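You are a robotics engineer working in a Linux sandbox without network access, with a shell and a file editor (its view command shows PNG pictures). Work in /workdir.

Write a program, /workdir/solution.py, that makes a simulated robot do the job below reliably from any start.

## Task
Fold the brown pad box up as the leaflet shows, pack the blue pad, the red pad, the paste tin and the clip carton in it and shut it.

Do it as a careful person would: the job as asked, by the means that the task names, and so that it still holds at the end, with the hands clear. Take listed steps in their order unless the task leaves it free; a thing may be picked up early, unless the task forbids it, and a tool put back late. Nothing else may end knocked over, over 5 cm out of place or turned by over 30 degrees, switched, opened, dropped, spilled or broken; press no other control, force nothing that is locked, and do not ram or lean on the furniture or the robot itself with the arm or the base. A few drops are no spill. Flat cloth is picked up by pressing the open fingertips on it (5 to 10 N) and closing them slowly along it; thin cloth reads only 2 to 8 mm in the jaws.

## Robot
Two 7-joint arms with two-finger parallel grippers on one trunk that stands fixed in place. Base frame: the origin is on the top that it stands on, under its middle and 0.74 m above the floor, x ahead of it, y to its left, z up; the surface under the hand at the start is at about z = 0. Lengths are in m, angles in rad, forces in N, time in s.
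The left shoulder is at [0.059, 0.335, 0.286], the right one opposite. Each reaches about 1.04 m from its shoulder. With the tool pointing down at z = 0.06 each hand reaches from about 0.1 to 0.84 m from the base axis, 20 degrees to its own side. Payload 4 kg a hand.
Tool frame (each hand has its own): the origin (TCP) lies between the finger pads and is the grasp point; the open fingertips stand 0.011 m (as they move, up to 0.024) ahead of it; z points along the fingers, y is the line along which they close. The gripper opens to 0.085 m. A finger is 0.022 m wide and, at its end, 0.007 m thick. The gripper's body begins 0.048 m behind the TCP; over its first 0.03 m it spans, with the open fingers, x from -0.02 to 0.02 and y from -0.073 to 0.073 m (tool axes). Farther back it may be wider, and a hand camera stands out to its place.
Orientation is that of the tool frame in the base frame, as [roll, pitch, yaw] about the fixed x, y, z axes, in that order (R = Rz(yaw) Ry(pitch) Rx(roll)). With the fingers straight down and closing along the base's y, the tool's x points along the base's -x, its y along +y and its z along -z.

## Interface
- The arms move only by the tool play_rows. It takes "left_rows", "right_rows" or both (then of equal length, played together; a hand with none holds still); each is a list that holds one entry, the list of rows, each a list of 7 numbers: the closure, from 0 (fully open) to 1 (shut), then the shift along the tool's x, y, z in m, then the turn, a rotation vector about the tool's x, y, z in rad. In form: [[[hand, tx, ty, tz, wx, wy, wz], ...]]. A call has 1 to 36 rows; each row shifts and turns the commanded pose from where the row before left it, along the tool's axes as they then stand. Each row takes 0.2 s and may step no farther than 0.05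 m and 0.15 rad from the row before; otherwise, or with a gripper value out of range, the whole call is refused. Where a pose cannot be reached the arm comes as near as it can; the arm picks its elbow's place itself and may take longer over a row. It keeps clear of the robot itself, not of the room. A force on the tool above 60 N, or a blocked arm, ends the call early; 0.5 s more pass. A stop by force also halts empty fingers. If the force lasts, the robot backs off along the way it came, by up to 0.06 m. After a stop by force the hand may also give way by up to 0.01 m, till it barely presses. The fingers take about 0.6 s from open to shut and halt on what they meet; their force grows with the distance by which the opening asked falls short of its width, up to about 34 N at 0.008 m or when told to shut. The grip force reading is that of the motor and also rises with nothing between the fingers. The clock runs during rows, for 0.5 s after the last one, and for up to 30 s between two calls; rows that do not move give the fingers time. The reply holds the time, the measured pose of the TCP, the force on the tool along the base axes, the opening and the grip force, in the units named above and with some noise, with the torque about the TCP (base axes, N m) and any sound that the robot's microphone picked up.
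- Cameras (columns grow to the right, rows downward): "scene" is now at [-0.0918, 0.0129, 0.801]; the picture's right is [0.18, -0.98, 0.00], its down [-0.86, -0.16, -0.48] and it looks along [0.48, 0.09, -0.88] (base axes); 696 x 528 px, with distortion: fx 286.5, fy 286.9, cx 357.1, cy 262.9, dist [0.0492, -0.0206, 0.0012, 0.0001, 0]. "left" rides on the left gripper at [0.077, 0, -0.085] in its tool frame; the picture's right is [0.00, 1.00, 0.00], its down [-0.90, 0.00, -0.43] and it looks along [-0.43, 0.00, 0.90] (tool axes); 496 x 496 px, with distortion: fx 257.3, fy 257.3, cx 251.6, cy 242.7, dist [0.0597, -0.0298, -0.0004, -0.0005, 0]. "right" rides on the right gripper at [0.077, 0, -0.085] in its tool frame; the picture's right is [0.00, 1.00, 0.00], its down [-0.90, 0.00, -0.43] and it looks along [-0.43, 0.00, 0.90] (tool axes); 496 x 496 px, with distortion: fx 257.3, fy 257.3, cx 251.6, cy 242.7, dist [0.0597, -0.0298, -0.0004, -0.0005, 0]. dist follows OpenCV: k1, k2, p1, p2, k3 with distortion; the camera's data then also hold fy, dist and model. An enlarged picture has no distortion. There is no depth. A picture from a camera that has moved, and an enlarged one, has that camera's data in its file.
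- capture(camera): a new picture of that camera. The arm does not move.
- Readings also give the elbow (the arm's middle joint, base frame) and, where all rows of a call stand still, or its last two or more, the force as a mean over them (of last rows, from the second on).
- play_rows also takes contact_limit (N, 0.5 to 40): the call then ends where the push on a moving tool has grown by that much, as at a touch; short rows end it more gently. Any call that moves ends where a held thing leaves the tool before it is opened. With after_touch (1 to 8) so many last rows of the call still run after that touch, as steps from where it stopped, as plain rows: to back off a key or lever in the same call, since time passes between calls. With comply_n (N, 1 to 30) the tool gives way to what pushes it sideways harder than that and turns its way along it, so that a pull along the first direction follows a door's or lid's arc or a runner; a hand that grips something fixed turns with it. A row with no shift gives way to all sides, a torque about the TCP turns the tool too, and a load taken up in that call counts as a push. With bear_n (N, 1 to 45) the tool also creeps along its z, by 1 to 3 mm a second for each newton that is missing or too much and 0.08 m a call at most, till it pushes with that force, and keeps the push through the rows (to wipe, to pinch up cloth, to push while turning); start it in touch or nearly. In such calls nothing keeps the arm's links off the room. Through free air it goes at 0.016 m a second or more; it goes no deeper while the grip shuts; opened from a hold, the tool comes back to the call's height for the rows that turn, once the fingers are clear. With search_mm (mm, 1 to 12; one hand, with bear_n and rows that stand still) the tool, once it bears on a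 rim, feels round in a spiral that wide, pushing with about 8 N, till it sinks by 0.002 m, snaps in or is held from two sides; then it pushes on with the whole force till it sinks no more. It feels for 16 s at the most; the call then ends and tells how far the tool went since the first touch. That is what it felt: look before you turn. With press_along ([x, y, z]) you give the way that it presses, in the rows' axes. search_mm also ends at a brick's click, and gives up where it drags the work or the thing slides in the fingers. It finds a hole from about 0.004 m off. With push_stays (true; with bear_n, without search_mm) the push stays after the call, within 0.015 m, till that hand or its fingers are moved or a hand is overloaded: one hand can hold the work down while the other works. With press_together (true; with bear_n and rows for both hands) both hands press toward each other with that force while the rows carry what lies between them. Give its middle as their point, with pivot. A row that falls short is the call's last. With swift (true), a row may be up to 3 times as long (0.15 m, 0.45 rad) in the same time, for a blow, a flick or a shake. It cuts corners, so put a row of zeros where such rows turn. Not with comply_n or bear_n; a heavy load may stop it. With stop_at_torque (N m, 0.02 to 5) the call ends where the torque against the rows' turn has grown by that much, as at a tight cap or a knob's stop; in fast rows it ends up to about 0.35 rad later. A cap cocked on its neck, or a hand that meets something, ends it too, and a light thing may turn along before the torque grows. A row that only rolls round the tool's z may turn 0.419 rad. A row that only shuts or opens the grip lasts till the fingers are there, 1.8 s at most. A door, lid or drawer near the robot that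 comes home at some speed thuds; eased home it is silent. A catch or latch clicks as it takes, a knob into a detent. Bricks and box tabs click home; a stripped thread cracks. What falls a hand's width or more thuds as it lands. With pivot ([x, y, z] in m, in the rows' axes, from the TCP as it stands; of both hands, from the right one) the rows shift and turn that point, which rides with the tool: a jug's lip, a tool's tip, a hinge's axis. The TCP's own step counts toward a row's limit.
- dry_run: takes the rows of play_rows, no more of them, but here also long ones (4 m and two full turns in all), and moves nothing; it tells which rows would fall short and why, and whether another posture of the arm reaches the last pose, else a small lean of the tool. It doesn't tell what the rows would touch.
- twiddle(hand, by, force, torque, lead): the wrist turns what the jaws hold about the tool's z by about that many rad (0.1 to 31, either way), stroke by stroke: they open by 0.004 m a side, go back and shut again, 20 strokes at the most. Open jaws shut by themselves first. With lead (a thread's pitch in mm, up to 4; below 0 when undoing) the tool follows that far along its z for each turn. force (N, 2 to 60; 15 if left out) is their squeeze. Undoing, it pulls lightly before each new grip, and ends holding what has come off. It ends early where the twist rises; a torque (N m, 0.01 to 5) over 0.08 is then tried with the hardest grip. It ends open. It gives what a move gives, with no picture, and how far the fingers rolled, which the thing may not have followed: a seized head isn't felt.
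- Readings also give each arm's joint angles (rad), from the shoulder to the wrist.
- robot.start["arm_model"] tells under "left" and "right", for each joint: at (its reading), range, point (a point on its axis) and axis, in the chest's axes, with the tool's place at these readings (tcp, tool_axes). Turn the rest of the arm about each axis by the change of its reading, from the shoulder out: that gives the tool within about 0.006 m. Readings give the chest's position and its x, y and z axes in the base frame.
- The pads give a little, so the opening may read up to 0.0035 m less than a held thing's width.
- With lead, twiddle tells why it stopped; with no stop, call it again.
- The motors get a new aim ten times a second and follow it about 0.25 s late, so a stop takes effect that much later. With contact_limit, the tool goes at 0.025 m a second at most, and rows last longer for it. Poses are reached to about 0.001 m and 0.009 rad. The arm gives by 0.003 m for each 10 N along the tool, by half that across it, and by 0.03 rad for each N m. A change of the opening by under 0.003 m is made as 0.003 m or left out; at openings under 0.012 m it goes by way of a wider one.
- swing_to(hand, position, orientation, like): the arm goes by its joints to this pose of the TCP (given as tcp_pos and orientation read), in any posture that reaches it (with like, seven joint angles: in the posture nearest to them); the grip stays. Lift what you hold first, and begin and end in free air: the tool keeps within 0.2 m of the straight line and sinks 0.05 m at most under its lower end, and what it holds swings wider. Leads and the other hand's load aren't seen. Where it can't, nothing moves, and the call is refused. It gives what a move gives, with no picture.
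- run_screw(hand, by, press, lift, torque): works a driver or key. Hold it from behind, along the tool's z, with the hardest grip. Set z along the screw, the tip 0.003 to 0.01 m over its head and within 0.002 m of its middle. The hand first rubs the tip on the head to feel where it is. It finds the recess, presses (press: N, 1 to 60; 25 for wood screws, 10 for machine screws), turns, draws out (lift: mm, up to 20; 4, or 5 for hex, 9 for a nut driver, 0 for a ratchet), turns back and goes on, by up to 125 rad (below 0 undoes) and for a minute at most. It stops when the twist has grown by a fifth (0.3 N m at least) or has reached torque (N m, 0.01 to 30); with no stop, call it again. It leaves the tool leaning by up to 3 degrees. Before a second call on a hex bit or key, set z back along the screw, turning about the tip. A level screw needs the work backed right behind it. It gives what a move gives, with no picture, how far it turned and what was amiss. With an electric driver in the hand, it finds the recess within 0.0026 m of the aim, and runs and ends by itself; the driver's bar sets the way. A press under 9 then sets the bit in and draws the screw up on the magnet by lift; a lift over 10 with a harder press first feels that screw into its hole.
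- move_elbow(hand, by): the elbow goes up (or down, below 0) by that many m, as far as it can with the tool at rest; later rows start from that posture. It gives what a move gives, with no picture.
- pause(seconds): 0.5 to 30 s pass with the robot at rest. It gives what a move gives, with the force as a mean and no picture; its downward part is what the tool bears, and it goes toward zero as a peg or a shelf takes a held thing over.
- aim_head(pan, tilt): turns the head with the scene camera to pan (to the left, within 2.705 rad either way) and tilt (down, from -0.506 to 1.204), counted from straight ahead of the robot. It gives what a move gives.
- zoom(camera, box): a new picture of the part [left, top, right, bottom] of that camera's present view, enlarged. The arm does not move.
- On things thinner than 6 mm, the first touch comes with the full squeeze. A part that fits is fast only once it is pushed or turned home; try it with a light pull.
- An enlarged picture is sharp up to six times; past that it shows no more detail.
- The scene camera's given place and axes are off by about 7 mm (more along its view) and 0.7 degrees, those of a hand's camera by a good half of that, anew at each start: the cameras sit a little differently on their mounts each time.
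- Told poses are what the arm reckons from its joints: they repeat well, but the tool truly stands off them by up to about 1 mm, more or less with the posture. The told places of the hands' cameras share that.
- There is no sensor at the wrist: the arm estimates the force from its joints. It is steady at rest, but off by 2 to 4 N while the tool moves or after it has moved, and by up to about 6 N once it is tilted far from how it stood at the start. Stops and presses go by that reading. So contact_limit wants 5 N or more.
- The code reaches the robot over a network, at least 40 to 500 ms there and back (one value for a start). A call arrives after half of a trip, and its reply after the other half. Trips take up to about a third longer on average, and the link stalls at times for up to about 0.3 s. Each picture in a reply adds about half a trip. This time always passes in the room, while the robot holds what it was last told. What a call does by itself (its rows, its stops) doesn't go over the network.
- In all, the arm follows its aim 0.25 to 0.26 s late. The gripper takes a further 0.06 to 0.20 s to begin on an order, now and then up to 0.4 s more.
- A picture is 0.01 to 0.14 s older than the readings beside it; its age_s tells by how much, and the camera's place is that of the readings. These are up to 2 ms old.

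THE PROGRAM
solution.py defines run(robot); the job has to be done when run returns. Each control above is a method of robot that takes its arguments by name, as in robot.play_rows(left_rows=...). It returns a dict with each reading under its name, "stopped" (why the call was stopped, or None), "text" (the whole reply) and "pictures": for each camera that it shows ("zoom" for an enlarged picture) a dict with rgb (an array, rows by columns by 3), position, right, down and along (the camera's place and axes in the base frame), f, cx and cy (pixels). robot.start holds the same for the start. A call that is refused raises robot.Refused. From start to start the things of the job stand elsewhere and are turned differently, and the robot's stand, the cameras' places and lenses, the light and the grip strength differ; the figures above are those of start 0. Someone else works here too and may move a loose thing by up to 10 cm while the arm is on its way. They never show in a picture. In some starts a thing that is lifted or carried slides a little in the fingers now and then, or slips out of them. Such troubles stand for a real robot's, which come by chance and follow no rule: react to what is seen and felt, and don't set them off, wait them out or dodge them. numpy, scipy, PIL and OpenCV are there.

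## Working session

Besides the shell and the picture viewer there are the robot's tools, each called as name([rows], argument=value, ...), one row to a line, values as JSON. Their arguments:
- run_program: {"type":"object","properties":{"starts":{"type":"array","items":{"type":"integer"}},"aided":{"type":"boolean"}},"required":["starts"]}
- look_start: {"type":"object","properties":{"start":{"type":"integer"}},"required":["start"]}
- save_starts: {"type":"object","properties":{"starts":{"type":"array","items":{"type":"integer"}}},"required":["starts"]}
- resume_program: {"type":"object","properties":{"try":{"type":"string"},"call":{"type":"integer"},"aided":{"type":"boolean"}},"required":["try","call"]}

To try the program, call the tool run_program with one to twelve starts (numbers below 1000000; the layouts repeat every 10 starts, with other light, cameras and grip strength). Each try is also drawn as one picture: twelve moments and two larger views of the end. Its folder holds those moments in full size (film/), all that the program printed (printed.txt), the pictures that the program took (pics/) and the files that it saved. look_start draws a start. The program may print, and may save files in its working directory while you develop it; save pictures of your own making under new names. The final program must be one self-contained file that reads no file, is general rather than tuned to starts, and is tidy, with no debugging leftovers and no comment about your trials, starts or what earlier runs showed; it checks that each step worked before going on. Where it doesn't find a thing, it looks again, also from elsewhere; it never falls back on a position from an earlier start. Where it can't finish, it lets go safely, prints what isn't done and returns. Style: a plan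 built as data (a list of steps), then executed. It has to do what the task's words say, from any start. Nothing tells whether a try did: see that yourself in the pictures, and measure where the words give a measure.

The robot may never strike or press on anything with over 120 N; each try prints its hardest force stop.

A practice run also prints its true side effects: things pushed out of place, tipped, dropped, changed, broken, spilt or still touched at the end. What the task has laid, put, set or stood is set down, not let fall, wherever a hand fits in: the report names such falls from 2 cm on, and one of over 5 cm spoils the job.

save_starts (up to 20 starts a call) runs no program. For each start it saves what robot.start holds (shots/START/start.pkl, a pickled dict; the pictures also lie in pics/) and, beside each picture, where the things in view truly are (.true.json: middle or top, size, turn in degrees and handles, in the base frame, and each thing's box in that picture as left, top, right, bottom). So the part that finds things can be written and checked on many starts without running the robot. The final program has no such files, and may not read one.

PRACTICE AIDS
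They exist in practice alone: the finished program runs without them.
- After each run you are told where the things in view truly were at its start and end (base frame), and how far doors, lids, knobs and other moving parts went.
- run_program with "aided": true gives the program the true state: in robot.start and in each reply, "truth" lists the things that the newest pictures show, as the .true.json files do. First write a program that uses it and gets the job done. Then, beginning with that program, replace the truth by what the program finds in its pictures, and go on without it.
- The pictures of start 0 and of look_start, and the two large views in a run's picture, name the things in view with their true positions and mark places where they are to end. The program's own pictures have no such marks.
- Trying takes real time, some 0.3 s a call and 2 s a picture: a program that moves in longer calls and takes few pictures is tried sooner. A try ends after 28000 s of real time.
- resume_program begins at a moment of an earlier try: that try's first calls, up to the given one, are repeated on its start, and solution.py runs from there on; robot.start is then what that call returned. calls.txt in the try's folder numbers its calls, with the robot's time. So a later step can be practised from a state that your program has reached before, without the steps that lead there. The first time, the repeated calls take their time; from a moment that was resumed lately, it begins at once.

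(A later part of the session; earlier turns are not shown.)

```bash
cd /workdir && cat src/b_arm.py src/c_rig.py
```

```text
# ---------------------------------------------------------------- the robot's shape

FINGER_HALF_WIDTH, FINGER_THICKNESS, SHUT_REACH = 0.011, 0.0065, 0.024
FULL_OPENING = 0.085
Pose = namedtuple("Pose", "at axes opening")

# Capsules (end, end, radius) round the camera mast with its foot, bracket and head.
MAST = [((0, 0, 0.1), (-0.16, 0, 0.72), 0.04), ((0, 0, 0), (0, 0, 0.045), 0.048),
        ((-0.09, 0, 0.085), (0.058, 0, 0.085), 0.022), ((-0.16, 0, 0.8), (-0.16, 0, 0.84), 0.095)]
MAST = [(np.array(a, float), np.array(b, float), r) for a, b, r in MAST]


def closure(opening):
    return float(np.interp(opening, [0, 0.0211, 0.0419, 0.0643, 0.085], [1, 0.75, 0.5, 0.25, 0]))


def reach(opening):
    """How far the fingertips stand ahead of the TCP."""
    return np.sqrt(0.0572 ** 2 - (opening / 2 - 0.0063) ** 2) - 0.033


def hand_spheres(opening):
    """Centres (tool frame) and radii; the first FINGERTIPS of them may touch the work."""
    w, tip = opening / 2, reach(opening)
    rows = [(0, s * (w + y), tip - z, r) for y, z, r in ((0.002, 0.01, 0.01), (0.005, 0.028, 0.012)) for s in (1, -1)]
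    rows += [(0, s * (w * 0.95 + 0.017), tip - 0.052, 0.017) for s in (1, -1)]
    rows += [(0, s * (w * 0.25 + 0.04), -0.062, 0.022) for s in (1, -1)]
    rows += [(0, 0, -0.07, 0.025), (0, 0, -0.11, 0.04), (0.077, 0, -0.095, 0.025)]
    rows += [(0.055, s * 0.022, -0.165, 0.028) for s in (1, -1)]
    rows += [(0, 0, z, 0.045) for z in (-0.16, -0.21, -0.26, -0.31)]
    rows = np.array(rows)
    return rows[:, :3], rows[:, 3]


FINGERTIPS = 4
LINK_RADII = np.array([0.052] * 7 + [0.047] * 4)


def about(axis, angles):
    """Rotations about one axis by many angles."""
    k = np.cross(np.eye(3), axis)
    angles = angles[..., None, None]
    return np.eye(3) + np.sin(angles) * k + (1 - np.cos(angles)) * (k @ k)


class Arm:
    """Kinematics of one arm, for many postures at once."""

    def __init__(self, model, chest):
        self.readings = np.array(model["at"])
        self.axes = unit(model["axis"])
        self.points = np.array(model["point"]) + chest
        self.tcp = np.array(model["tcp"]) + chest
        self.tool = Rotation.from_matrix(np.array(model["tool_axes"]).T).as_matrix()
        self.low, self.high = np.array(model["range"]).T
        tcp, self.upright_tool, points, axes = self.forward(np.zeros(7))
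        self.signs = np.sign(axes[:, 1] + axes[:, 2])
        self.shoulder = np.array([points[0, 0], points[0, 1], points[1, 2]])
        self.upper, self.fore, self.hand = np.diff([points[1, 2], points[3, 2], points[5, 2], tcp[2]])
        self.column = (self.shoulder * [1, 1, 0], self.shoulder, 0.07)

    def forward(self, joints):
        rotation, shift = np.eye(3), np.zeros(joints.shape[:-1] + (3,))
        points, axes = [], []
        for j in range(7):
            points.append(rotation @ self.points[j] + shift)
            axes.append(rotation @ self.axes[j] + 0 * shift)
            rotation = rotation @ about(self.axes[j], joints[..., j] - self.readings[j])
            shift = points[-1] - rotation @ self.points[j]
        return rotation @ self.tcp + shift, rotation @ self.tool, np.stack(points, -2), np.stack(axes, -2)

    def elbow(self, wrist, swivel):
        """The elbow's place, swung out of the upright plane, and the room left in its bend."""
        span = norm(wrist - self.shoulder, axis=-1, keepdims=True)
        along = (wrist - self.shoulder) / span
        across = unit(np.cross(along, UP))
        cosine = (span ** 2 - self.upper ** 2 - self.fore ** 2) / (2 * self.upper * self.fore)
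        bend = np.arccos(np.clip(cosine[..., 0], -1, 1))
        ahead = (span ** 2 + self.upper ** 2 - self.fore ** 2) / (2 * span)
        aside = np.sqrt(np.maximum(self.upper ** 2 - ahead ** 2, 1e-6))
        out = np.cross(across, along) * np.cos(swivel) + across * np.sin(swivel)
        return self.shoulder + along * ahead + out * aside, np.minimum(bend - 0.4, self.high[3] - bend)

    def inverse(self, elbow, wrist, axes):
        """Joint angles for both ways of bending the wrist, stacked on a new first axis."""
        upper, fore = unit(elbow - self.shoulder), unit(wrist - elbow)
        hinge = unit(np.cross(upper, fore))
        q1 = np.arctan2(upper[..., 1], upper[..., 0])
        q2 = np.arccos(np.clip(upper[..., 2], -1, 1))
        side = np.stack([-np.sin(q1), np.cos(q1), 0 * q1], -1)
        q3 = np.arctan2((np.cross(side, hinge) * upper).sum(-1), (side * hinge).sum(-1))
        q4 = np.arccos(np.clip((upper * fore).sum(-1), -1, 1))
        rest = np.stack([np.cross(hinge, fore), hinge, fore], -2) @ axes @ self.upright_tool.T
        q5 = np.arctan2(rest[..., 1, 2], rest[..., 0, 2])
        q6 = np.arccos(np.clip(rest[..., 2, 2], -1, 1))
        q7 = np.arctan2(rest[..., 2, 1], -rest[..., 2, 0])
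        both = [np.stack([q1, q2, q3, q4, q5 + flip, q6 * np.cos(flip), q7 + flip], -1) for flip in (0, np.pi)]
        return wrap(np.array(both) * self.signs)

    def links(self, elbow, wrist):
        """Sphere centres along the upper arm and the forearm."""
        upper = [self.shoulder + (elbow - self.shoulder) * f for f in np.linspace(0.2, 1, 7)]
        fore = [elbow + (wrist - elbow) * f for f in (0.2, 0.4, 0.6, 0.8)]
        return np.stack(upper + fore, -2)

    def fence(self, centres):
        """How far spheres keep from the plane behind the mast, which an arm does not reach through."""
        x, y, z = np.moveaxis(centres, -1, 0)
        return np.hypot(y - 0.15 * self.shoulder[1], np.maximum(x + 0.26 * z, 0)).min(-1) - 0.03

    def spheres(self, joints, opening):
        tcp, axes, points, _ = self.forward(joints)
        offsets, radii = hand_spheres(opening)
        hand = tcp[..., None, :] + offsets @ np.swapaxes(axes, -1, -2)
        links = self.links(points[..., 3, :], points[..., 5, :])
        return np.concatenate([hand, links], -2), np.concatenate([radii, LINK_RADII])


# ---------------------------------------------------------------- the bench

CELL = 0.0125
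CELLS = np.arange(-64, 64) * CELL
GROUND = np.stack(np.meshgrid(CELLS, CELLS, [0.0], indexing="ij"), -1)[:, :, 0]


def depth_in(mask):
    """How far each cell lies inside a mask; below zero outside it."""
    return (ndimage.distance_transform_edt(mask) - ndimage.distance_transform_edt(~mask)) * CELL


class Bench:
    """Where the bench is clear, and how far a point in space is from whatever stands on or round it."""

    def __init__(self, wood, things, board):
        self.wood, self.things, self.board = wood, things, board
        self.footing, self.leeway, self.berth = depth_in(wood), -depth_in(things | board), -depth_in(things)
        heights = np.where(things, np.minimum(3 * depth_in(things), 0.25), 0.001 * ~wood)
        heights[board] = 0.03
        # Behind the robot the arms stay over the bench, for a wall may stand where it ends.
        sides = ConvexHull(GROUND[wood][:, :2]).equations
        rear = sides[sides[:, 0] < -0.3]
        heights[(GROUND[..., :2] @ rear[:, :2].T + rear[:, 2]).max(-1, initial=0) > 0] = 1.0
        self.field = ndimage.distance_transform_edt(heights[..., None] <= np.arange(30) * CELL) * CELL - CELL / 2

    @staticmethod
    def cells(points):
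        index = np.rint((points - [CELLS[0], CELLS[0], 0]) / CELL).astype(int)
        return tuple(np.moveaxis(np.clip(index, 0, [len(CELLS) - 1, len(CELLS) - 1, 29]), -1, 0))

    def support(self, points):
        """How far each point lies inside the bench's edge."""
        return self.footing[self.cells(points)[:2]]

    def margin(self, points):
        """How far each point lies from the things on the bench."""
        return self.leeway[self.cells(points)[:2]]

    def apart(self, points):
        """The same, but for the board."""
        return self.berth[self.cells(points)[:2]]

    def room(self, centres, radii):
        return (self.field[self.cells(centres)] - radii).min(-1)


# ---------------------------------------------------------------- choosing how to do a stroke

SWIVELS = rad(np.array([0, -20, 20, -40, 40, -60, 60, -80, 80]))
HOVER = 0.1
ENOUGH = 0.025
Option = namedtuple("Option", "penalty keys axes place")
Menu = namedtuple("Menu", "options at axes centres clear first", defaults=[0])
Way = namedtuple("Way", "hand option cost joints start centres")
HAND_RADII = hand_spheres(0)[1]
BODY_RADII = np.concatenate([HAND_RADII, LINK_RADII])


def hovering(pose, height=HOVER):
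    """The pose raised so that the fingertips are at least that high."""
    tip = pose.at[2] + pose.axes[2, 2] * reach(pose.opening) - abs(pose.axes[2, 1]) * pose.opening / 2
    return pose._replace(at=pose.at + UP * max(height - tip, 0.0))


def tightness(clearance):
    return np.where(clearance < 0, np.inf, 3 * np.maximum(1 - clearance / ENOUGH, 0) ** 2)


def to_capsules(centres, radii, capsules):
    return np.min([(to_segment(centres, a, b) - radii).min(-1) - r for a, b, r in capsules], 0)


def make_menu(options, obstacles=()):
    """The options in which the hand clears the bench and, at each key pose, (points, how many spheres may touch)."""
    at = np.array([[key.at for key in option.keys] for option in options])
    axes = np.array([[key.axes for key in option.keys] for option in options])
    shapes = np.array([hand_spheres(key.opening)[0] for key in options[0].keys])
    centres = at[:, :, None] + shapes @ np.swapaxes(axes, -1, -2)
    clear = (centres[..., 2] - HAND_RADII)[..., FINGERTIPS:].min((1, 2))
    for k, (points, first) in enumerate(obstacles):
        clear = np.minimum(clear, 2 * gap(centres[:, k, first:], HAND_RADII[first:], points, 0.002))
    kept = np.flatnonzero(clear > 0)
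    return Menu([options[i] for i in kept], at[kept], axes[kept], centres[kept], clear[kept])


def placed(menu, box):
    """A menu that was made in the box's own frame, for the place where the box lies."""
    rotation, shift = box.frame()
    return menu._replace(at=menu.at @ rotation.T + shift, axes=rotation @ menu.axes,
                         centres=menu.centres @ rotation.T + shift)


def ways(arms, hand, menu, bench, now=None, most=None, tried=()):
    """The options that this hand can carry out, each in its two best postures, the cheapest first."""
    if not menu:
        return []
    arm = arms[hand]
    fixed = MAST + [arms[OTHER[hand]].column]
    wrist = menu.at - menu.axes[..., 2] * arm.hand
    clear = np.minimum(menu.clear, to_capsules(menu.centres, HAND_RADII, fixed + [arm.column]).min(1))
    clear = np.min([clear, arm.fence(menu.centres).min(1),
                    bench.room(menu.centres[..., menu.first:, :], HAND_RADII[menu.first:]).min(1)], 0)
    alive = np.flatnonzero((clear > 0) & (arm.elbow(wrist, 0.0)[1].min(1) > 0.04))
    if not len(alive):
        return []
    wrist, axes = wrist[alive, None], menu.axes[alive, None]
    elbow, _ = arm.elbow(wrist, SWIVELS[:, None, None])
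    links = arm.links(elbow, wrist)
    room = np.min([to_capsules(links, LINK_RADII, fixed), bench.room(links, LINK_RADII), arm.fence(links),
                   links[..., 2].min(-1) - 0.12], (0, -1))
    joints = arm.inverse(elbow, wrist, axes)
    joints[..., 1:, :] = joints[..., :1, :] + np.cumsum(wrap(np.diff(joints, axis=-2)), -2)
    margin = np.minimum(joints - arm.low, arm.high - joints).min((-1, -2))
    cost = (np.array([menu.options[i].penalty for i in alive])[:, None] + 0.3 * np.abs(SWIVELS)
            + tightness(np.minimum(clear[alive, None], room))
            + np.where(margin < 0.04, np.inf, 1.5 * np.maximum(1 - margin / 0.3, 0) ** 2)
            + np.abs(np.diff(joints, axis=-2)).max((-1, -2), initial=0.8) - 0.8)
    if now is not None:
        cost = cost + 0.12 * np.abs(joints[..., 0, :] - now).max(-1)
    for way in tried:
        cost = cost + (way.hand == hand) * np.exp(-norm(joints[..., 0, :] - way.joints, axis=-1) ** 2 / 0.5)
    bend, cost = cost.argmin(0), cost.min(0)
    cost[cost > np.sort(cost, 1)[:, 1:2]] = np.inf
    order = np.argsort(cost, None)[:np.isfinite(cost).sum()]
    if most and len(order) > most:
        order = np.append(order[:(most + 1) // 2], order[np.linspace((most + 1) // 2, len(order) - 1, most // 2, dtype=int)])
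    return [Way(hand, menu.options[alive[n]], cost[n, s], joints[bend[n, s], n, s, 0],
                Pose(menu.at[alive[n], 0], menu.axes[alive[n], 0], menu.options[alive[n]].keys[0].opening),
                np.concatenate([menu.centres[alive[n]], links[n, s]], -2))
            for n, s in zip(*np.unravel_index(order, cost.shape))]


def pairs(workers, helpers, stroke, count=1):
    """The cheapest (cost, worker, helper) in which the two arms keep clear of each other."""
    found = []
    if not helpers:
        return found
    bodies = np.array([helper.centres for helper in helpers])
    costs = np.array([helper.cost for helper in helpers])
    spots = np.array([helper.option.place for helper in helpers])
    for worker in workers:
        total = costs + stroke.twist(worker.option.place, spots)
        limit = found[-1][0] - worker.cost if len(found) == count else np.inf
        for mine, theirs in stroke.meetings:
            near = np.flatnonzero(total < limit)
            swept = worker.centres[mine].reshape(-1, 3)
            room = gap(bodies[near, theirs], BODY_RADII, swept, np.resize(BODY_RADII, len(swept)))
            total[near] += tightness(room - 0.016)
        if total.min() < limit:
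            found.append((worker.cost + total.min(), worker, helpers[total.argmin()]))
            found = sorted(found, key=lambda pair: pair[0])[:count]
    return found

# ---------------------------------------------------------------- moving the arms

POSTURES = np.array([[-2.95, -0.5, -1.8, 0.6, -2.95, -1.95, -2.95], [2.95, 1.5, 1.8, 2.48, 2.95, 1.95, 2.95]])
TUCKED = np.array([0, -0.3, 0, 2.25, 0, 1.19, 0])
RAISED = np.array([0, 0.15, 0, 1.65, 0, 1.34, 0])


class Rig:
    """The robot, with the poses that its hands were last told to take."""

    def __init__(self, robot):
        self.robot = robot
        self.reading = robot.start
        chest = np.array(robot.start["chest position"])
        self.arms = {hand: Arm(robot.start["arm_model"][hand], chest) for hand in HANDS}
        self.aim = {hand: self.measured(hand) for hand in HANDS}
        self.random = np.random.default_rng(0)
        self.bench = None

    def call(self, control, **arguments):
        reply = getattr(self.robot, control)(**arguments)
        if "left_tcp_pos" in reply:
            self.reading = reply
        return reply

    def measured(self, hand):
        axes = Rotation.from_euler("xyz", self.reading[hand + "_orientation"]).as_matrix()
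        opening = float(np.clip(self.reading[hand + "_gripper_width"], 0, FULL_OPENING))
        return Pose(np.array(self.reading[hand + "_tcp_pos"], float), axes, opening * (opening > 0.002))

    def settle(self, hand):
        """Go on from where the hand has come to stand."""
        self.aim[hand] = self.measured(hand)._replace(opening=self.aim[hand].opening)
        return self.aim[hand]

    def force(self, hand):
        return np.array(self.reading[hand + "_contact_force"], float)

    def joints(self, hand):
        return np.array(self.reading[hand + "_joint angles"], float)

    def body(self, hand):
        return self.arms[hand].spheres(self.joints(hand), self.aim[hand].opening)

    def shape(self):
        """Spheres round the whole robot but its head."""
        posts = MAST[:-1] + [arm.column for arm in self.arms.values()]
        parts = [(np.linspace(a, b, 24)[:22], np.full(22, r)) for a, b, r in posts] + [self.body(hand) for hand in HANDS]
        return np.vstack([centres for centres, _ in parts]), np.concatenate([radii for _, radii in parts]) + 0.012

    def lag(self, hand):
        """How far the hand stands from where it was sent."""
        return self.measured(hand).at - self.aim[hand].at

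    @staticmethod
    def between(start, poses, step):
        """The poses with others put in, so that each is one row from the one before."""
        path = []
        for pose in poses:
            spin = Rotation.from_matrix(start.axes.T @ pose.axes).as_rotvec()
            count = max(1, int(np.ceil(max(norm(pose.at - start.at) / step, norm(spin) / 0.14))))
            for f in np.arange(1, count + 1) / count:
                path.append(Pose(start.at + (pose.at - start.at) * f,
                                 start.axes @ Rotation.from_rotvec(spin * f).as_matrix(),
                                 start.opening + (pose.opening - start.opening) * f))
            start = pose
        return path

    @staticmethod
    def rows(start, path):
        return [[[closure(b.opening), *map(float, (b.at - a.at) @ a.axes),
                  *map(float, Rotation.from_matrix(a.axes.T @ b.axes).as_rotvec())]
                 for a, b in zip([start] + path, path)]]

    def play(self, poses, step=0.04, carrying=False, **options):
        """Take each hand through its poses; tells whether that ran to its end.

        Card that slides out of half-open fingers also stops the robot, which matters only when carrying."""
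        paths = {hand: self.between(self.aim[hand], list(poses[hand]), step) for hand in poses}
        length = max(map(len, paths.values()))
        paths = {hand: path + path[-1:] * (length - len(path)) for hand, path in paths.items()}
        reply = self.call("play_rows", **{hand + "_rows": self.rows(self.aim[hand], path[:36]) for hand, path in paths.items()}, **options)
        stopped = reply["stopped"] or ""
        row = re.search(r"row (\d+)", stopped)
        played = int(row[1]) if row else min(length, 36)
        self.aim.update({hand: path[played - 1] for hand, path in paths.items()})
        if stopped:
            aims = dict(self.aim)
            for hand in HANDS:
                self.settle(hand)
            if carrying or "held thing" not in stopped:
                return False
            self.play({hand: [aims[hand]] for hand in HANDS if hand in paths or norm(aims[hand].at - self.aim[hand].at) > 0.002}, 0.008)
        return played == length or self.play({hand: path[played:] for hand, path in paths.items()}, step, carrying, **options)

    def move(self, hand, *poses, **options):
        return self.play({hand: poses}, **options)

    def shift(self, hand, by, **options):
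        return self.move(hand, self.aim[hand]._replace(at=self.aim[hand].at + by), **options)

    def grip(self, hand, opening):
        if abs(opening - self.aim[hand].opening) > 0.001:
            self.move(hand, self.aim[hand]._replace(opening=opening))

    def reaches(self, poses):
        """Whether each arm can follow its poses from the posture that it has."""
        reply = self.robot.dry_run(**{hand + "_rows": self.rows(self.aim[hand], list(poses[hand])) for hand in poses})
        return "fall short" not in reply["text"]

    def rise(self, *hands):
        for hand in hands + hands[:-1]:
            pose = hovering(self.aim[hand])
            if pose.at[2] > self.aim[hand].at[2] + 0.005:
                self.move(hand, pose)
                if norm(self.lag(hand)) > 0.004:
                    self.settle(hand)

    def clearance(self, hand, joints, obstacles):
        """The room round an arm that travels through these postures."""
        arm, other = self.arms[hand], self.arms[OTHER[hand]]
        centres, radii = arm.spheres(joints, self.aim[hand].opening)
        n = len(HAND_RADII)
        folded = norm(centres[..., :n, None, :] - centres[..., None, n:n + 5:2, :], axis=-1).min(-1) - radii[:n] - LINK_RADII[0]
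        return np.min([to_capsules(centres, radii, MAST + [other.column]), arm.fence(centres),
                       to_capsules(centres[..., :n, :], radii[:n], [arm.column]), folded.min(-1),
                       norm(centres[..., n - 1, :2] - arm.shoulder[:2], axis=-1) - 0.11,
                       gap(centres, radii, *self.body(OTHER[hand])) - 0.012, (centres[..., 2] - radii).min(-1) - 0.05,
                       gap(centres[..., :n, :], radii[:n], obstacles[obstacles[:, 2] > 0.045], 0.005),
                       self.bench.room(centres, radii)], 0)

    def route(self, hand, goal, obstacles):
        """Postures to pass through on a clear way to the goal, or None."""
        start = self.joints(hand)
        at_start, at_goal = self.clearance(hand, np.array([start, goal]), obstacles)

        def clear(a, b):
            a, b = np.broadcast_arrays(np.atleast_2d(a), b)
            good = np.arange(len(a))
            for samples in (3, 22):
                joints = a[good, None] + (b - a)[good, None] * np.linspace(0, 1, samples + 1)[1:, None]
                wanted = np.minimum(at_start + 0.04 * np.abs(joints - start).max(-1), at_goal + 0.04 * np.abs(joints - goal).max(-1))
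                if len(good):
                    good = good[(self.clearance(hand, joints, obstacles) > np.minimum(wanted, 0.025) - 0.005).all(1)]
            return good

        if at_goal < -0.004:
            return None
        if len(clear(start, goal)):
            return [goal]
        for count, scatter in ((120, 0.2), (300, 0.4), (400, 0.6)):
            vias = start + (goal - start) * self.random.uniform(0, 1, (count, 7))
            drawn = np.array([TUCKED, RAISED])[self.random.integers(2, size=count)]
            vias[:, 1:6] += (drawn - vias)[:, 1:6] * self.random.uniform(0, 1, (count, 1))
            vias = np.clip(vias + self.random.normal(0, scatter, vias.shape) * [1, 0.5, 1, 0.5, 1, 1, 1], *POSTURES)
            couples = np.array(list(itertools.product(vias[clear(start, vias)], vias[clear(goal, vias)]))).reshape(-1, 2, 7)
            lengths = sum(norm(b - a, axis=1) for a, b in ((start, couples[:, 0]), couples.swapaxes(0, 1), (couples[:, 1], goal)))
            couples = couples[np.argsort(lengths * self.random.uniform(1, 1 + scatter, len(lengths)))[:3 * count]]
            for first, second in couples[clear(couples[:, 0], couples[:, 1])]:
                return [first, second, goal] if (first != second).any() else [first, goal]
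        return None

    def swing(self, hand, goal, pose=None, halvings=3):
        """Go straight by the joints, in hops short enough for swing_to to take the same way; tells whether it did."""
        arm, start = self.arms[hand], self.joints(hand)
        tcp, axes, points, _ = arm.forward(np.linspace(start, goal, 12))
        direct = (to_segment(tcp, tcp[0], tcp[-1] + 1e-6).max() < 0.1 and tcp[:, 2].min() > tcp[[0, -1], 2].min() - 0.03
                  and np.abs(goal - start)[:6].max() < 1.3)
        if direct or not halvings:
            end = pose or Pose(tcp[-1], axes[-1], 0)
            try:
                reply = self.call("swing_to", hand=hand, position=end.at.tolist(), like=goal.tolist(),
                                  orientation=Rotation.from_matrix(end.axes).as_euler("xyz").tolist())
            except self.robot.Refused:
                print('    room', self.clearance(hand, np.array([start, goal]), np.zeros((0, 3))), start, goal)  #D
                if halvings < 3:
                    return False
            else:
                end = self.measured(hand) if reply["stopped"] else end
                self.aim[hand] = end._replace(opening=self.aim[hand].opening)
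                return not reply["stopped"] and norm(self.reading[hand + "_elbow"] - points[-1, 3]) < 0.04
        return self.swing(hand, (start + goal) / 2, None, halvings - 1) and self.swing(hand, goal, pose, halvings - 1)

    def make_room(self, hand, obstacles):
        """Ease a hand away from whatever it stands close to."""
        joints = self.joints(hand) + self.random.normal(0, 0.06, (200, 7))
        room = self.clearance(hand, np.vstack([joints, self.joints(hand)]), obstacles)
        tcp, axes, _, _ = self.arms[hand].forward(joints)
        room[:-1] -= np.maximum(self.aim[hand].at[2] - tcp[:, 2], 0)
        if room[-1] < 0.008 and room.argmax() < len(joints):
            self.move(hand, Pose(tcp[room.argmax()], axes[room.argmax()], self.aim[hand].opening))

    def travel(self, hand, joints, obstacles, pose=None):
        """Bring an arm through free air to a posture, which is that of the pose if one is given."""
        self.rise(hand)
        if pose and np.abs(joints - self.joints(hand)).max() < 0.03:
            return self.move(hand, pose._replace(opening=self.aim[hand].opening))
        for _ in range(3):
            route = self.route(hand, joints, obstacles)
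            if route is None:
                return False
            if all(self.swing(hand, via) for via in route[:-1]) and self.swing(hand, joints, pose):
                return True
            self.make_room(hand, obstacles)
        return False

    def stand_aside(self, hand, centres, obstacles, room=0.08):
        """Take an arm the shortest way to where it is well clear of these points."""
        arm, now = self.arms[hand], self.joints(hand)
        self.rise(hand)
        if gap(*self.body(hand), centres, 0.05) > room:
            return True
        joints = np.array([[pan, *shape[1:6], roll] for pan in np.linspace(-2.9, 2.9, 21) for shape in (TUCKED, RAISED)
                           for roll in np.clip(now[6] + np.array([-1.5, 0, 1.5]), -2.9, 2.9)])
        cost = (np.abs(joints - now) @ [1, 0.5, 0.3, 0.3, 0.2, 0.2, 0.2] + tightness(self.clearance(hand, joints, obstacles) - 0.01)
                + 60 * np.maximum(room - gap(*arm.spheres(joints, self.aim[hand].opening), centres, 0.05), 0))
        return any(self.travel(hand, joints[n], obstacles) for n in np.argsort(cost)[:9:2] if np.isfinite(cost[n]))

    def take_places(self, wanted, obstacles):
        """Bring each hand over the start of its way, in an order that keeps them apart; an idle arm stands aside."""
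        self.rise(*HANDS)
        swept = {way.hand: way.centres.reshape(-1, 3) for way in wanted}
        for hand in set(HANDS) - set(swept):
            self.stand_aside(hand, swept[OTHER[hand]], obstacles)
        waiting = {way.hand: way for way in wanted}
        for attempt in range(4):
            for hand in [*waiting, *waiting][:2 * len(waiting) - 1]:
                if hand in waiting and self.travel(hand, waiting[hand].joints, obstacles, waiting[hand].start):
                    del waiting[hand]
            if not waiting:
                return self.play({way.hand: [way.start] for way in wanted})
            way = list(waiting.values())[attempt % len(waiting)]
            passage = self.arms[way.hand].spheres(np.linspace(self.joints(way.hand), way.joints, 8), 0.0)[0]
            self.stand_aside(OTHER[way.hand], passage.reshape(-1, 3), obstacles, 0.1 + 0.05 * attempt)
            waiting = {way.hand: way, **{other.hand: other for other in wanted}}
        return False

    def bear(self, hand, push, idle=None):
        """Lower a hand that stands on or just over the work till it presses with about that force."""
        depth = 0.004 + push / 5000 if idle is None else 0.002
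        idle = self.force(hand)[2] if idle is None else idle
        for _ in range(5):
            self.shift(hand, -UP * depth, step=0.004)
            missing = push - (self.force(hand)[2] - idle)
            if missing < 0.12 * push:
                return True
            depth = min(missing / 2600, 0.006)
        return False
```

```bash
cd /workdir && cat src/c_sight.py
```

```text
# ---------------------------------------------------------------- pictures

def sample(image, uv):
    """The image's values at many points; zero outside it."""
    uv = np.asarray(uv, np.float32)
    rows = uv.reshape(-1, uv.shape[-2], 2)
    return cv2.remap(image, rows, None, cv2.INTER_LINEAR).reshape(uv.shape[:-1] + image.shape[2:])


def blur(image, sigma):
    return cv2.GaussianBlur(image.astype(np.float32), (0, 0), sigma)


def ramp(values, none, full):
    return np.clip((values - none) / (full - none), 0, 1)


CARD_TINT = np.array([0.17, 0.27])


class View:
    """One picture with its camera. The mount is the camera's error, as a turn and a shift in its own axes."""

    def __init__(self, picture, camera, mount, cast):
        self.camera, self.mount = camera, mount
        self.picture = picture  #D
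        self.told_axes = Rotation.from_matrix(np.column_stack([picture[k] for k in ("right", "down", "along")])).as_matrix()
        self.told_at = np.array(picture["position"], float)
        self.focal = np.array([picture["f"], picture.get("fy", picture["f"])])
        self.centre = np.array([picture["cx"], picture["cy"]])
        self.lens = picture["dist"] if picture.get("dist") is not None else np.zeros(5)
        self.light = np.log(blur(picture["rgb"], 0.9) + 6)
        soft = np.log(blur(picture["rgb"], 1.3) + 6)
        self.tint = soft[..., :2] - soft[..., 1:] - np.float32(cast)  # red over green, green over blue
        red, yellow = self.tint[..., 0], self.tint[..., 1]
        self.brown = (red + yellow > 0.2) & (red > 0.04) & (red < 0.45) & (yellow > 0.08)
        blue = ramp(red + yellow, -0.12, -0.35)
        self.colours = {"blue": blue, "red": ramp(red - yellow, 0.2, 0.4) * ramp(red, 0.25, 0.4),
                        "orange": ramp(red, 0.26, 0.33) * ramp(red - yellow, 0.32, 0.18),
                        "plain": ramp(red + yellow, 0.32, 0.2) * (1 - blue)}
        grey = self.light.mean(-1)
        slope = np.dstack([cv2.Sobel(grey, cv2.CV_32F, *d, scale=0.125) for d in ((1, 0), (0, 1))])
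        usable = cv2.erode(self.brown.astype(np.uint8), np.ones((5, 5), np.uint8), borderValue=0)
        self.slope = np.dstack([slope, usable.astype(np.float32)])

    def pose(self, mount=None):
        mount = self.mount if mount is None else mount
        return self.told_at + self.told_axes @ mount[3:], self.told_axes @ Rotation.from_rotvec(mount[:3]).as_matrix()

    def project(self, points, mount=None):
        at, axes = self.pose(mount)
        local = (points - at) @ axes
        x, y = np.moveaxis(local[..., :2] / np.maximum(local[..., 2:], 1e-3), -1, 0)
        k1, k2, p1, p2, k3 = self.lens
        r = np.minimum(x * x + y * y, 2.6)
        swell = 1 + r * (k1 + r * (k2 + r * k3))
        bent = [x * swell + 2 * p1 * x * y + p2 * (r + 2 * x * x), y * swell + p1 * (r + 2 * y * y) + 2 * p2 * x * y]
        return np.clip(np.stack(bent, -1) * self.focal + self.centre, -5000, 5000)

    def shows(self, points):
        uv = self.project(points)
        return ((uv > 1) & (uv < np.array(self.light.shape[1::-1]) - 2)).all(-1)

    def behind(self, points, centres, radii):
        """Which points these spheres hide."""
        eye = self.pose()[0]
        away = norm(centres - eye, axis=1)
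        return (unit(points - eye) @ unit(centres - eye).T > np.sqrt(np.maximum(1 - (radii / away) ** 2, 0))).any(-1)

    def edge(self, uv, normals):
        """How clearly an edge runs square to each normal, from 0 to 1, and whether the spot can be judged."""
        found = sample(self.slope, uv)
        across = (found[..., :2] * normals).sum(-1) ** 2
        power = np.maximum(across - 3 * ((found[..., :2] ** 2).sum(-1) - across), 0)
        usable = found[..., 2] > 0.99
        return usable * power / (power + 0.02 ** 2), usable


# ---------------------------------------------------------------- finding the box by its edges

def panel_edges(name):
    """Points along a panel's cut edges and its own crease, on both faces: (point, direction, outward normal, on the crease)."""
    panel = PANELS[name]
    corners = np.array(panel.outline, float)
    lines = [(a, b, corners.mean(0)) for a, b in zip(corners, np.roll(corners, -1, 0))]
    if name == "base":
        lines += [(np.array([v, s * 0.047]), np.array([v, s * 0.0835]), np.array([2 * v - 0.057, s * 0.065]))
                  for v in (0.055, 0.0595) for s in (1, -1)]
    rows = []
    for a, b, inside in lines:
        along = unit(b - a)
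        out = np.array([along[1], -along[0]])
        out *= np.sign((a - inside) @ out)
        creases = [other for other, p in PANELS.items() if name in (other, p.parent) and p.parent
                   and abs(along @ p.out) < 0.01 and abs((a - p.hinge) @ p.out) < 0.001]
        if creases and creases != [name]:
            continue
        count = max(1, int(norm(b - a) / 0.009))
        for f, z in itertools.product((np.arange(count) + 0.5) / count, (0, CARD)):
            point = a + (b - a) * f
            if name == "inner" and point[0] > 0.154 and 0.047 < abs(point[1]) < 0.0835:
                point = point + [0.003, 0]
            rows.append((*point, z, *along, 0, *out, 0, len(creases)))
    return np.array(rows)


EDGES = {name: panel_edges(name) for name in PANELS}


def lineage(name):
    """A panel and those that carry it."""
    return [name] + lineage(PANELS[name].parent) if name else []


SIDES = {name: ConvexHull(panel.outline).equations for name, panel in PANELS.items()}
CARRIES = {name: np.array([name in lineage(other) for other in PANELS]) for name in PANELS}


def visible_edges(box, eye, names=PANELS):
    """Points on the edges of these panels that the box does not hide from the eye, their directions and their panels."""
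    frames = {name: box.frame(name) for name in PANELS}
    points, directions, owners = [], [], []
    for name in names:
        rows, (rotation, shift), fold = EDGES[name], frames[name], rad(box.folds[name])
        sight = (eye - shift) @ rotation - rows[:, :3]
        face, edge = sight[:, 2] * (rows[:, 2] - CARD / 2) > 0, (sight * rows[:, 6:9]).sum(1)
        parent = (sight[:, 2] * np.cos(fold) - edge * np.sin(fold)) * (rows[:, 2] - CARD / 2) > 0
        crease = np.where((rows[:, 2] > 0) == (fold > 0), face & parent, face | parent) & (abs(fold) > 0.5)
        rows = rows[np.where(rows[:, 9], crease, face | (edge > 0))]
        mitre = rows[:, 6:9] * rows[:, 9:] * (CARD / 2 - rows[:, 2:3]) * np.tan(fold / 2)
        points.append((rows[:, :3] + mitre) @ rotation.T + shift)
        directions.append(rows[:, 3:6] @ rotation.T)
        owners += [list(PANELS).index(name)] * len(rows)
    points, directions = np.vstack(points), np.vstack(directions)
    seen = np.ones(len(points), bool)
    for name, (rotation, shift) in frames.items():
        local, far = (points - shift) @ rotation, (eye - shift) @ rotation
        height, top = local[:, 2] - CARD / 2, far[2] - CARD / 2
        crossing = local[:, :2] + (far[:2] - local[:, :2]) * (height / (height - top))[:, None]
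        seen &= ~((height * np.sign(top) < -0.0021) & ((crossing @ SIDES[name][:, :2].T + SIDES[name][:, 2]).max(1) < 0))
    return points[seen], directions[seen], np.array(owners, int)[seen]


def traced(view, points, directions, offsets):
    """For edge points: their pixels, the step in the picture per metre across the edge, and what is seen that far across."""
    uv = view.project(points)
    normals = unit(view.project(points + 0.001 * directions) - uv)[:, ::-1] * [1, -1]
    across = normals * view.focal[0] / norm(points - view.pose()[0], axis=1, keepdims=True)
    return uv, across, *view.edge(uv[:, None] + across[:, None] * np.array(offsets)[:, None], normals[:, None])


def agreement(box, views, names=PANELS, play=0.0007):
    """How much of these panels' edges the pictures show: the sum of their clarity, and how many were judged."""
    total = np.zeros(2)
    for view in views:
        points, directions, _ = visible_edges(box, view.pose()[0], names)
        if len(points):
            *_, clarity, usable = traced(view, points, directions, (-play, 0, play))
            total += (clarity.max(1) * usable[:, 1]).sum(), usable[:, 1].sum()
    return total


def evidence(box, views, names=PANELS, play=0.0007):
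    """Edges that are seen, less those that should be and are not."""
    return agreement(box, views, names, play) @ [2, -1]


OFFSETS = np.arange(-28, 29) * 0.0005


def align(box, views, firm=(), spreads=(0.004, 0.002, 0.001), cameras=()):
    """The box moved and bent till its edges lie on those in the pictures; the cameras' mounts may be fitted too."""
    bent = [name for name in PANELS if abs(box.folds[name]) > 8 and name not in firm]
    slack = np.array([0.02, 0.02, 0.1] + [0.03] * len(bent) + ([0.01] * 3 + [0.005] * 3) * len(cameras))
    mounts = {view.camera: view.mount for view in views}
    before = np.concatenate([np.zeros(3 + len(bent))] + [mounts[camera] for camera in cameras])
    for spread in spreads:
        profiles, slopes = [], []
        for view in views:
            points, directions, owners = visible_edges(box, view.pose()[0])
            uv, across, clarity, usable = traced(view, points, directions, OFFSETS)
            moves = [AHEAD, LEFT, np.cross(UP, points - box.at(0, 0))]
            moves += [np.cross(np.cross(box.way(*PANELS[name].out, 0, name), box.way(0, 0, 1, name)),
                               points - box.at(*PANELS[name].hinge, CARD / 2, name)) * CARRIES[name][owners, None] for name in bent]
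            moved = [view.project(points + 1e-4 * move) for move in moves]
            moved += [view.project(points, view.mount + 1e-4 * step) if camera == view.camera else uv
                      for camera in cameras for step in np.eye(6)]
            kept = usable[:, np.abs(OFFSETS) <= 2 * spread].all(1)
            profiles.append(clarity[kept])
            slopes.append((((np.array(moved) - uv) * across).sum(-1) / ((across ** 2).sum(-1) + 1) / 1e-4).T[kept])
        profiles, slopes = np.vstack(profiles), np.vstack(slopes)
        change = np.zeros(len(slack))
        for _ in range(25):
            weights = profiles * np.exp(-0.5 * ((OFFSETS - (slopes @ change)[:, None]) / spread) ** 2) * 0.0002 / spread ** 3
            change = np.linalg.solve(slopes.T @ (slopes * weights.sum(1)[:, None]) + np.diag(slack ** -2.0),
                                     slopes.T @ (weights @ OFFSETS) - before / slack ** 2)
        before = before + change
        box = box.moved(box.place + change[:3]).folded({name: box.folds[name] + np.rad2deg(step) for name, step in zip(bent, change[3:])})
        for camera, step in zip(cameras, change[3 + len(bent):].reshape(-1, 6)):
            mounts[camera] += step
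    return box


def unfolded(box, views, names):
    """The box with each of these creases in turn set to the angle that the pictures bear out best."""
    carried = [other for other in PANELS if set(names) & set(lineage(other))]
    for name in names * min(len(names), 2):
        angles = box.folds[name] + np.arange(-120, 121, 4)
        trials = [box.folded({name: angle}) for angle in angles if -45 * ("ear" in name) - 8 < angle < 112]
        box = max(trials, key=lambda trial: evidence(trial, views, carried, 0.0014) - 0.04 * abs(trial.folds[name] - box.folds[name]))
    return box


def search(box, views, middle, radius, headings):
    """The box at the likeliest places within a radius of the middle, the best first."""
    step, half = 0.004, 70
    count = int(radius / step) + half
    ticks = np.arange(-count, count + 1) * step
    ground = np.stack(np.meshgrid(middle[0] + ticks, middle[1] + ticks, [CARD], indexing="ij"), -1)[:, :, 0]
    field, cover = 0, 0
    for view in views:
        uv = view.project(ground)
        fine = view.focal[0] * step / view.pose()[0][2]
        grey = sample(blur(view.light.mean(-1), 0.4 * fine), uv)
        usable = cv2.erode(np.uint8(sample(view.slope[..., 2].copy(), uv) > 0.99), np.ones((3, 3), np.uint8))
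        slope = cv2.Sobel(grey, cv2.CV_32F, 0, 1, scale=0.125) + 1j * cv2.Sobel(grey, cv2.CV_32F, 1, 0, scale=0.125)
        field, cover = field + usable * slope ** 2 / (np.abs(slope) ** 2 + 0.025 ** 2), cover + usable
    field = field / np.maximum(cover, 1)
    spectrum = fft.fft2(ndimage.gaussian_filter(field, 0.7), [fft.next_fast_len(len(ticks))] * 2)
    eye, found = views[0].pose()[0], []
    for heading in headings:
        trial = box.moved([*middle[:2], heading])
        points, directions, _ = visible_edges(trial, eye)
        ends = [(eye + (p - eye) * ((eye[2] - CARD) / (eye[2] - p[:, 2]))[:, None])[:, :2] for p in (points, points + 0.001 * directions)]
        along = unit(ends[1] - ends[0]) @ [1, 1j]
        pattern = np.zeros(spectrum.shape, complex)
        np.add.at(pattern, tuple(np.rint((ends[0] - middle[:2]) / step).astype(int).T), -along ** 2)
        scores = fft.ifft2(spectrum * fft.fft2(pattern).conj()).real[half:len(ticks) - half, half:len(ticks) - half]
        i, j = np.unravel_index(scores.argmax(), scores.shape)
        found.append((scores[i, j], trial.moved([*ground[i + half, j + half, :2], heading])))
    return [trial for _, trial in sorted(found, key=lambda pair: -pair[0])]


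def clearness(box, views):
    """The share of the box's edges that the pictures bear out; low too where little of it is in view."""
    seen, judged = agreement(box, views)
    return seen / (judged + 30)


def track(box, views, firm, radius=0.13, turned=45):
    """The box where the pictures show it, near its last place or within a radius and an angle of that."""
    fits = [align(box, views, firm)]
    if clearness(fits[0], views) < 0.74:
        overhead = [view for view in views if view.camera == "scene"]
        trials = search(box, overhead, box.place, radius, box.place[2] + rad(np.arange(-turned, turned + 1, 3)))
        fits += [align(trial, views, firm) for trial in trials[:3]]
    return max(fits, key=lambda fit: evidence(fit, views))


# ---------------------------------------------------------------- finding the things by their colours

Thing = namedtuple("Thing", "at heading")  # the middle of its underside, and the direction of its length


def patch(corners, z, inside, round_about):
    """Points in and just round a level, doubly symmetric outline at a height, with their weights."""
    sides = ConvexHull([(a * x, b * y) for x, y in corners for a in (1, -1) for b in (1, -1)]).equations
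    points = np.array(list(itertools.product(np.arange(-19.5, 20) * 0.003, np.arange(-9.5, 10) * 0.003)))
    points += np.random.default_rng(0).uniform(-0.001, 0.001, points.shape)
    outside = (points @ sides[:, :2].T + sides[:, 2]).max(1)
    rows = np.column_stack([points, np.full(len(points), z), np.where(outside < 0, inside, round_about * (outside < 0.005))])
    return rows[rows[:, 3] != 0]


def pad_looks(colour):
    """A pad is a coloured plate with a plain lining on it; it may also lie face down."""
    plate, lining = [(0.049, 0.007), (0.036, 0.02), (0.017, 0.0225)], [(0.0365, 0), (0.034, 0.013), (0.015, 0.018)]
    return [[(colour, np.vstack([patch(plate, 0.005, 1, -1), patch(lining, 0.018, -1, 0)]) * [1, 1, 1, 1 / 150]),
             ("plain", patch(lining, 0.018, 1 / 250, -0.5 / 250))], [(colour, patch(plate, 0.018, 1 / 450, -1 / 450))]]


DISC = [0.022 * level(a)[:2] for a in np.linspace(0, np.pi / 2, 6)]
LOOKS = {  # for each way that a thing may lie: (colour, weighted points), all of which have to fit
    "blue pad": pad_looks("blue"), "red pad": pad_looks("red"),
    "paste tin": [[("orange", patch(DISC, 0.022, 1 / 165, -1 / 165))]],
    "clip carton": [[("blue", patch([(0.03, 0.008)], 0.022, 1 / 85, -1 / 85)),
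                     ("plain", np.vstack([patch([(0.035, 0.018)], 0.022, 1 / 170, -0.5 / 170), patch([(0.03, 0.008)], 0.022, -1 / 170, 0)]))]],
}


def likeness(look, view, places, thinning=1):
    """How well a thing fits the picture at each (x, y, height, heading), up to about 1."""
    parts = []
    for colour, rows in look:
        points = rows[::thinning, :3] @ np.swapaxes(about(UP, places[:, 3]), 1, 2) + places[:, None, :3]
        parts.append(np.clip(sample(view.colours[colour], view.project(points)) @ rows[::thinning, 3] * thinning, 0, None))
    return np.prod(parts, 0) ** (1 / len(parts))


def recognise(name, view, middle, radius, floors):
    """(likeness, thing) for the best fit within a radius of the middle, standing at one of these heights."""
    ticks = np.arange(-radius - 0.05, radius + 0.05, 0.005)
    ground = np.stack(np.meshgrid(middle[0] + ticks, middle[1] + ticks, [floors[0] + 0.015], indexing="ij"), -1)[:, :, 0]
    dense = blur(sample(view.colours[LOOKS[name][0][0][0]], view.project(ground)), 4)
    peaks = (dense == ndimage.maximum_filter(dense, 7)) & (dense > 0.02)
    found = [(0.0, Thing(middle, 0.0))]
    for seed, look in itertools.product(ground[peaks][np.argsort(np.abs(dense[peaks] - 0.25))[:6]], LOOKS[name]):
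        def best(place, step, count, angles, thinning):
            ticks = np.arange(-count, count + 1) * step
            trials = place + np.array(list(itertools.product(ticks, ticks, [0], angles)))
            scores = likeness(look, view, trials, thinning)
            return scores.max(), trials[scores.argmax()]

        score, rough = best(np.array([*seed[:2], floors[0], 0]), 0.0065, 6, np.arange(9) * np.pi / 9, 5)
        for floor in floors if score > 0.2 else ():
            eye = view.pose()[0]
            place = rough + np.append((eye - rough[:3]) * (floor - rough[2]) / (eye[2] - rough[2]), 0)
            for step in (0.003, 0.0015, 0.0006):
                score, place = best(place, step, 2, np.arange(-2, 3) * step * 35, 1)
            found.append((score * (norm(place[:2] - middle[:2]) < radius), Thing(place[:3], place[3])))
    return max(found, key=lambda pair: pair[0])


# ---------------------------------------------------------------- finding the bench

def opened(mask, cells):
    return cv2.morphologyEx(np.uint8(mask), cv2.MORPH_OPEN, cv2.getStructuringElement(cv2.MORPH_ELLIPSE, (cells, cells))) > 0


def survey(views, body, board):
    """The bench from pictures all round: its wood, and what stands on it. The robot's body is a set of spheres."""
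    votes, count = np.zeros(GROUND.shape[:2] + (2,)), np.zeros(GROUND.shape[:2])
    for view in views:
        uv = view.project(GROUND)
        seen = view.shows(GROUND) & ~view.behind(GROUND, *body)
        tint, light = sample(blur(view.tint, 1.5), uv), sample(view.light, uv).mean(-1)
        near = seen & (sample(np.uint8(view.brown), uv) > 0) & (norm(GROUND, axis=-1) < 0.45)
        red, yellow = np.moveaxis(tint - np.median(tint[near], 0), -1, 0)
        coloured = red + yellow > -0.16
        wood = coloured & (np.abs(red - 0.7 * yellow) < 0.06)
        floor = ~coloured & (light < np.median(light[near]) - 0.45)
        votes[seen] += np.dstack([wood, floor])[seen]
        count += seen
    nearest = tuple(ndimage.distance_transform_edt(count == 0, return_distances=False, return_indices=True))
    wood, floor = np.moveaxis(votes[nearest] > 0.5 * count[nearest][..., None], -1, 0)
    labels, _ = ndimage.label(opened(wood | board, 5))
    wood = labels == np.bincount(labels[labels > 0]).argmax()
    wood = ~opened(~wood, 4)
    sides = ConvexHull(GROUND[wood][:, :2]).equations
    within = (GROUND[..., :2] @ sides[:, :2].T + sides[:, 2]).max(-1) < 0
    things = opened(within & ~wood & ~opened(floor, 5), 5)
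    return Bench(wood, ndimage.binary_dilation(things, iterations=2, mask=~wood), board)


class Eyes:
    """The three cameras."""

    def __init__(self, rig):
        self.rig, self.scene = rig, None
        self.mounts = {camera: np.zeros(6) for camera in ("scene", *HANDS)}

    def view(self, camera):
        return View(self.rig.call("capture", camera=camera)["pictures"][camera], camera, self.mounts[camera])

    def aim(self, pan, tilt):
        self.rig.call("aim_head", pan=float(np.clip(pan, -2.7, 2.7)), tilt=float(min(tilt, 1.2)))
        self.scene = self.view("scene")
        return self.scene

    def face(self, point):
        away = point - MAST[-1][0]
        return self.aim(np.arctan2(away[1], away[0]), np.arctan2(-away[2], norm(away[:2])))

    def panorama(self):
        return [self.aim(pan, 1.2) for pan in (2.2, 1.2, -2.4, -1.6, -0.8, 0.2)]

    def closeup(self, points):
        """An enlarged picture of the part of the scene that holds these points."""
        uv = self.scene.project(points)
        middle, half = (uv.min(0) + uv.max(0)) / 2, np.ptp(uv, axis=0).max() / 2 + 16
        size = np.array(self.scene.light.shape[1::-1])
        box = np.clip([middle - half, middle + half], 0, size).astype(int)
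        return View(self.rig.call("zoom", camera="scene", box=box.ravel().tolist())["pictures"]["zoom"], "scene", self.mounts["scene"])

    def look(self, points, cameras):
        return [self.closeup(points) if camera == "scene" else self.view(camera) for camera in cameras]
```

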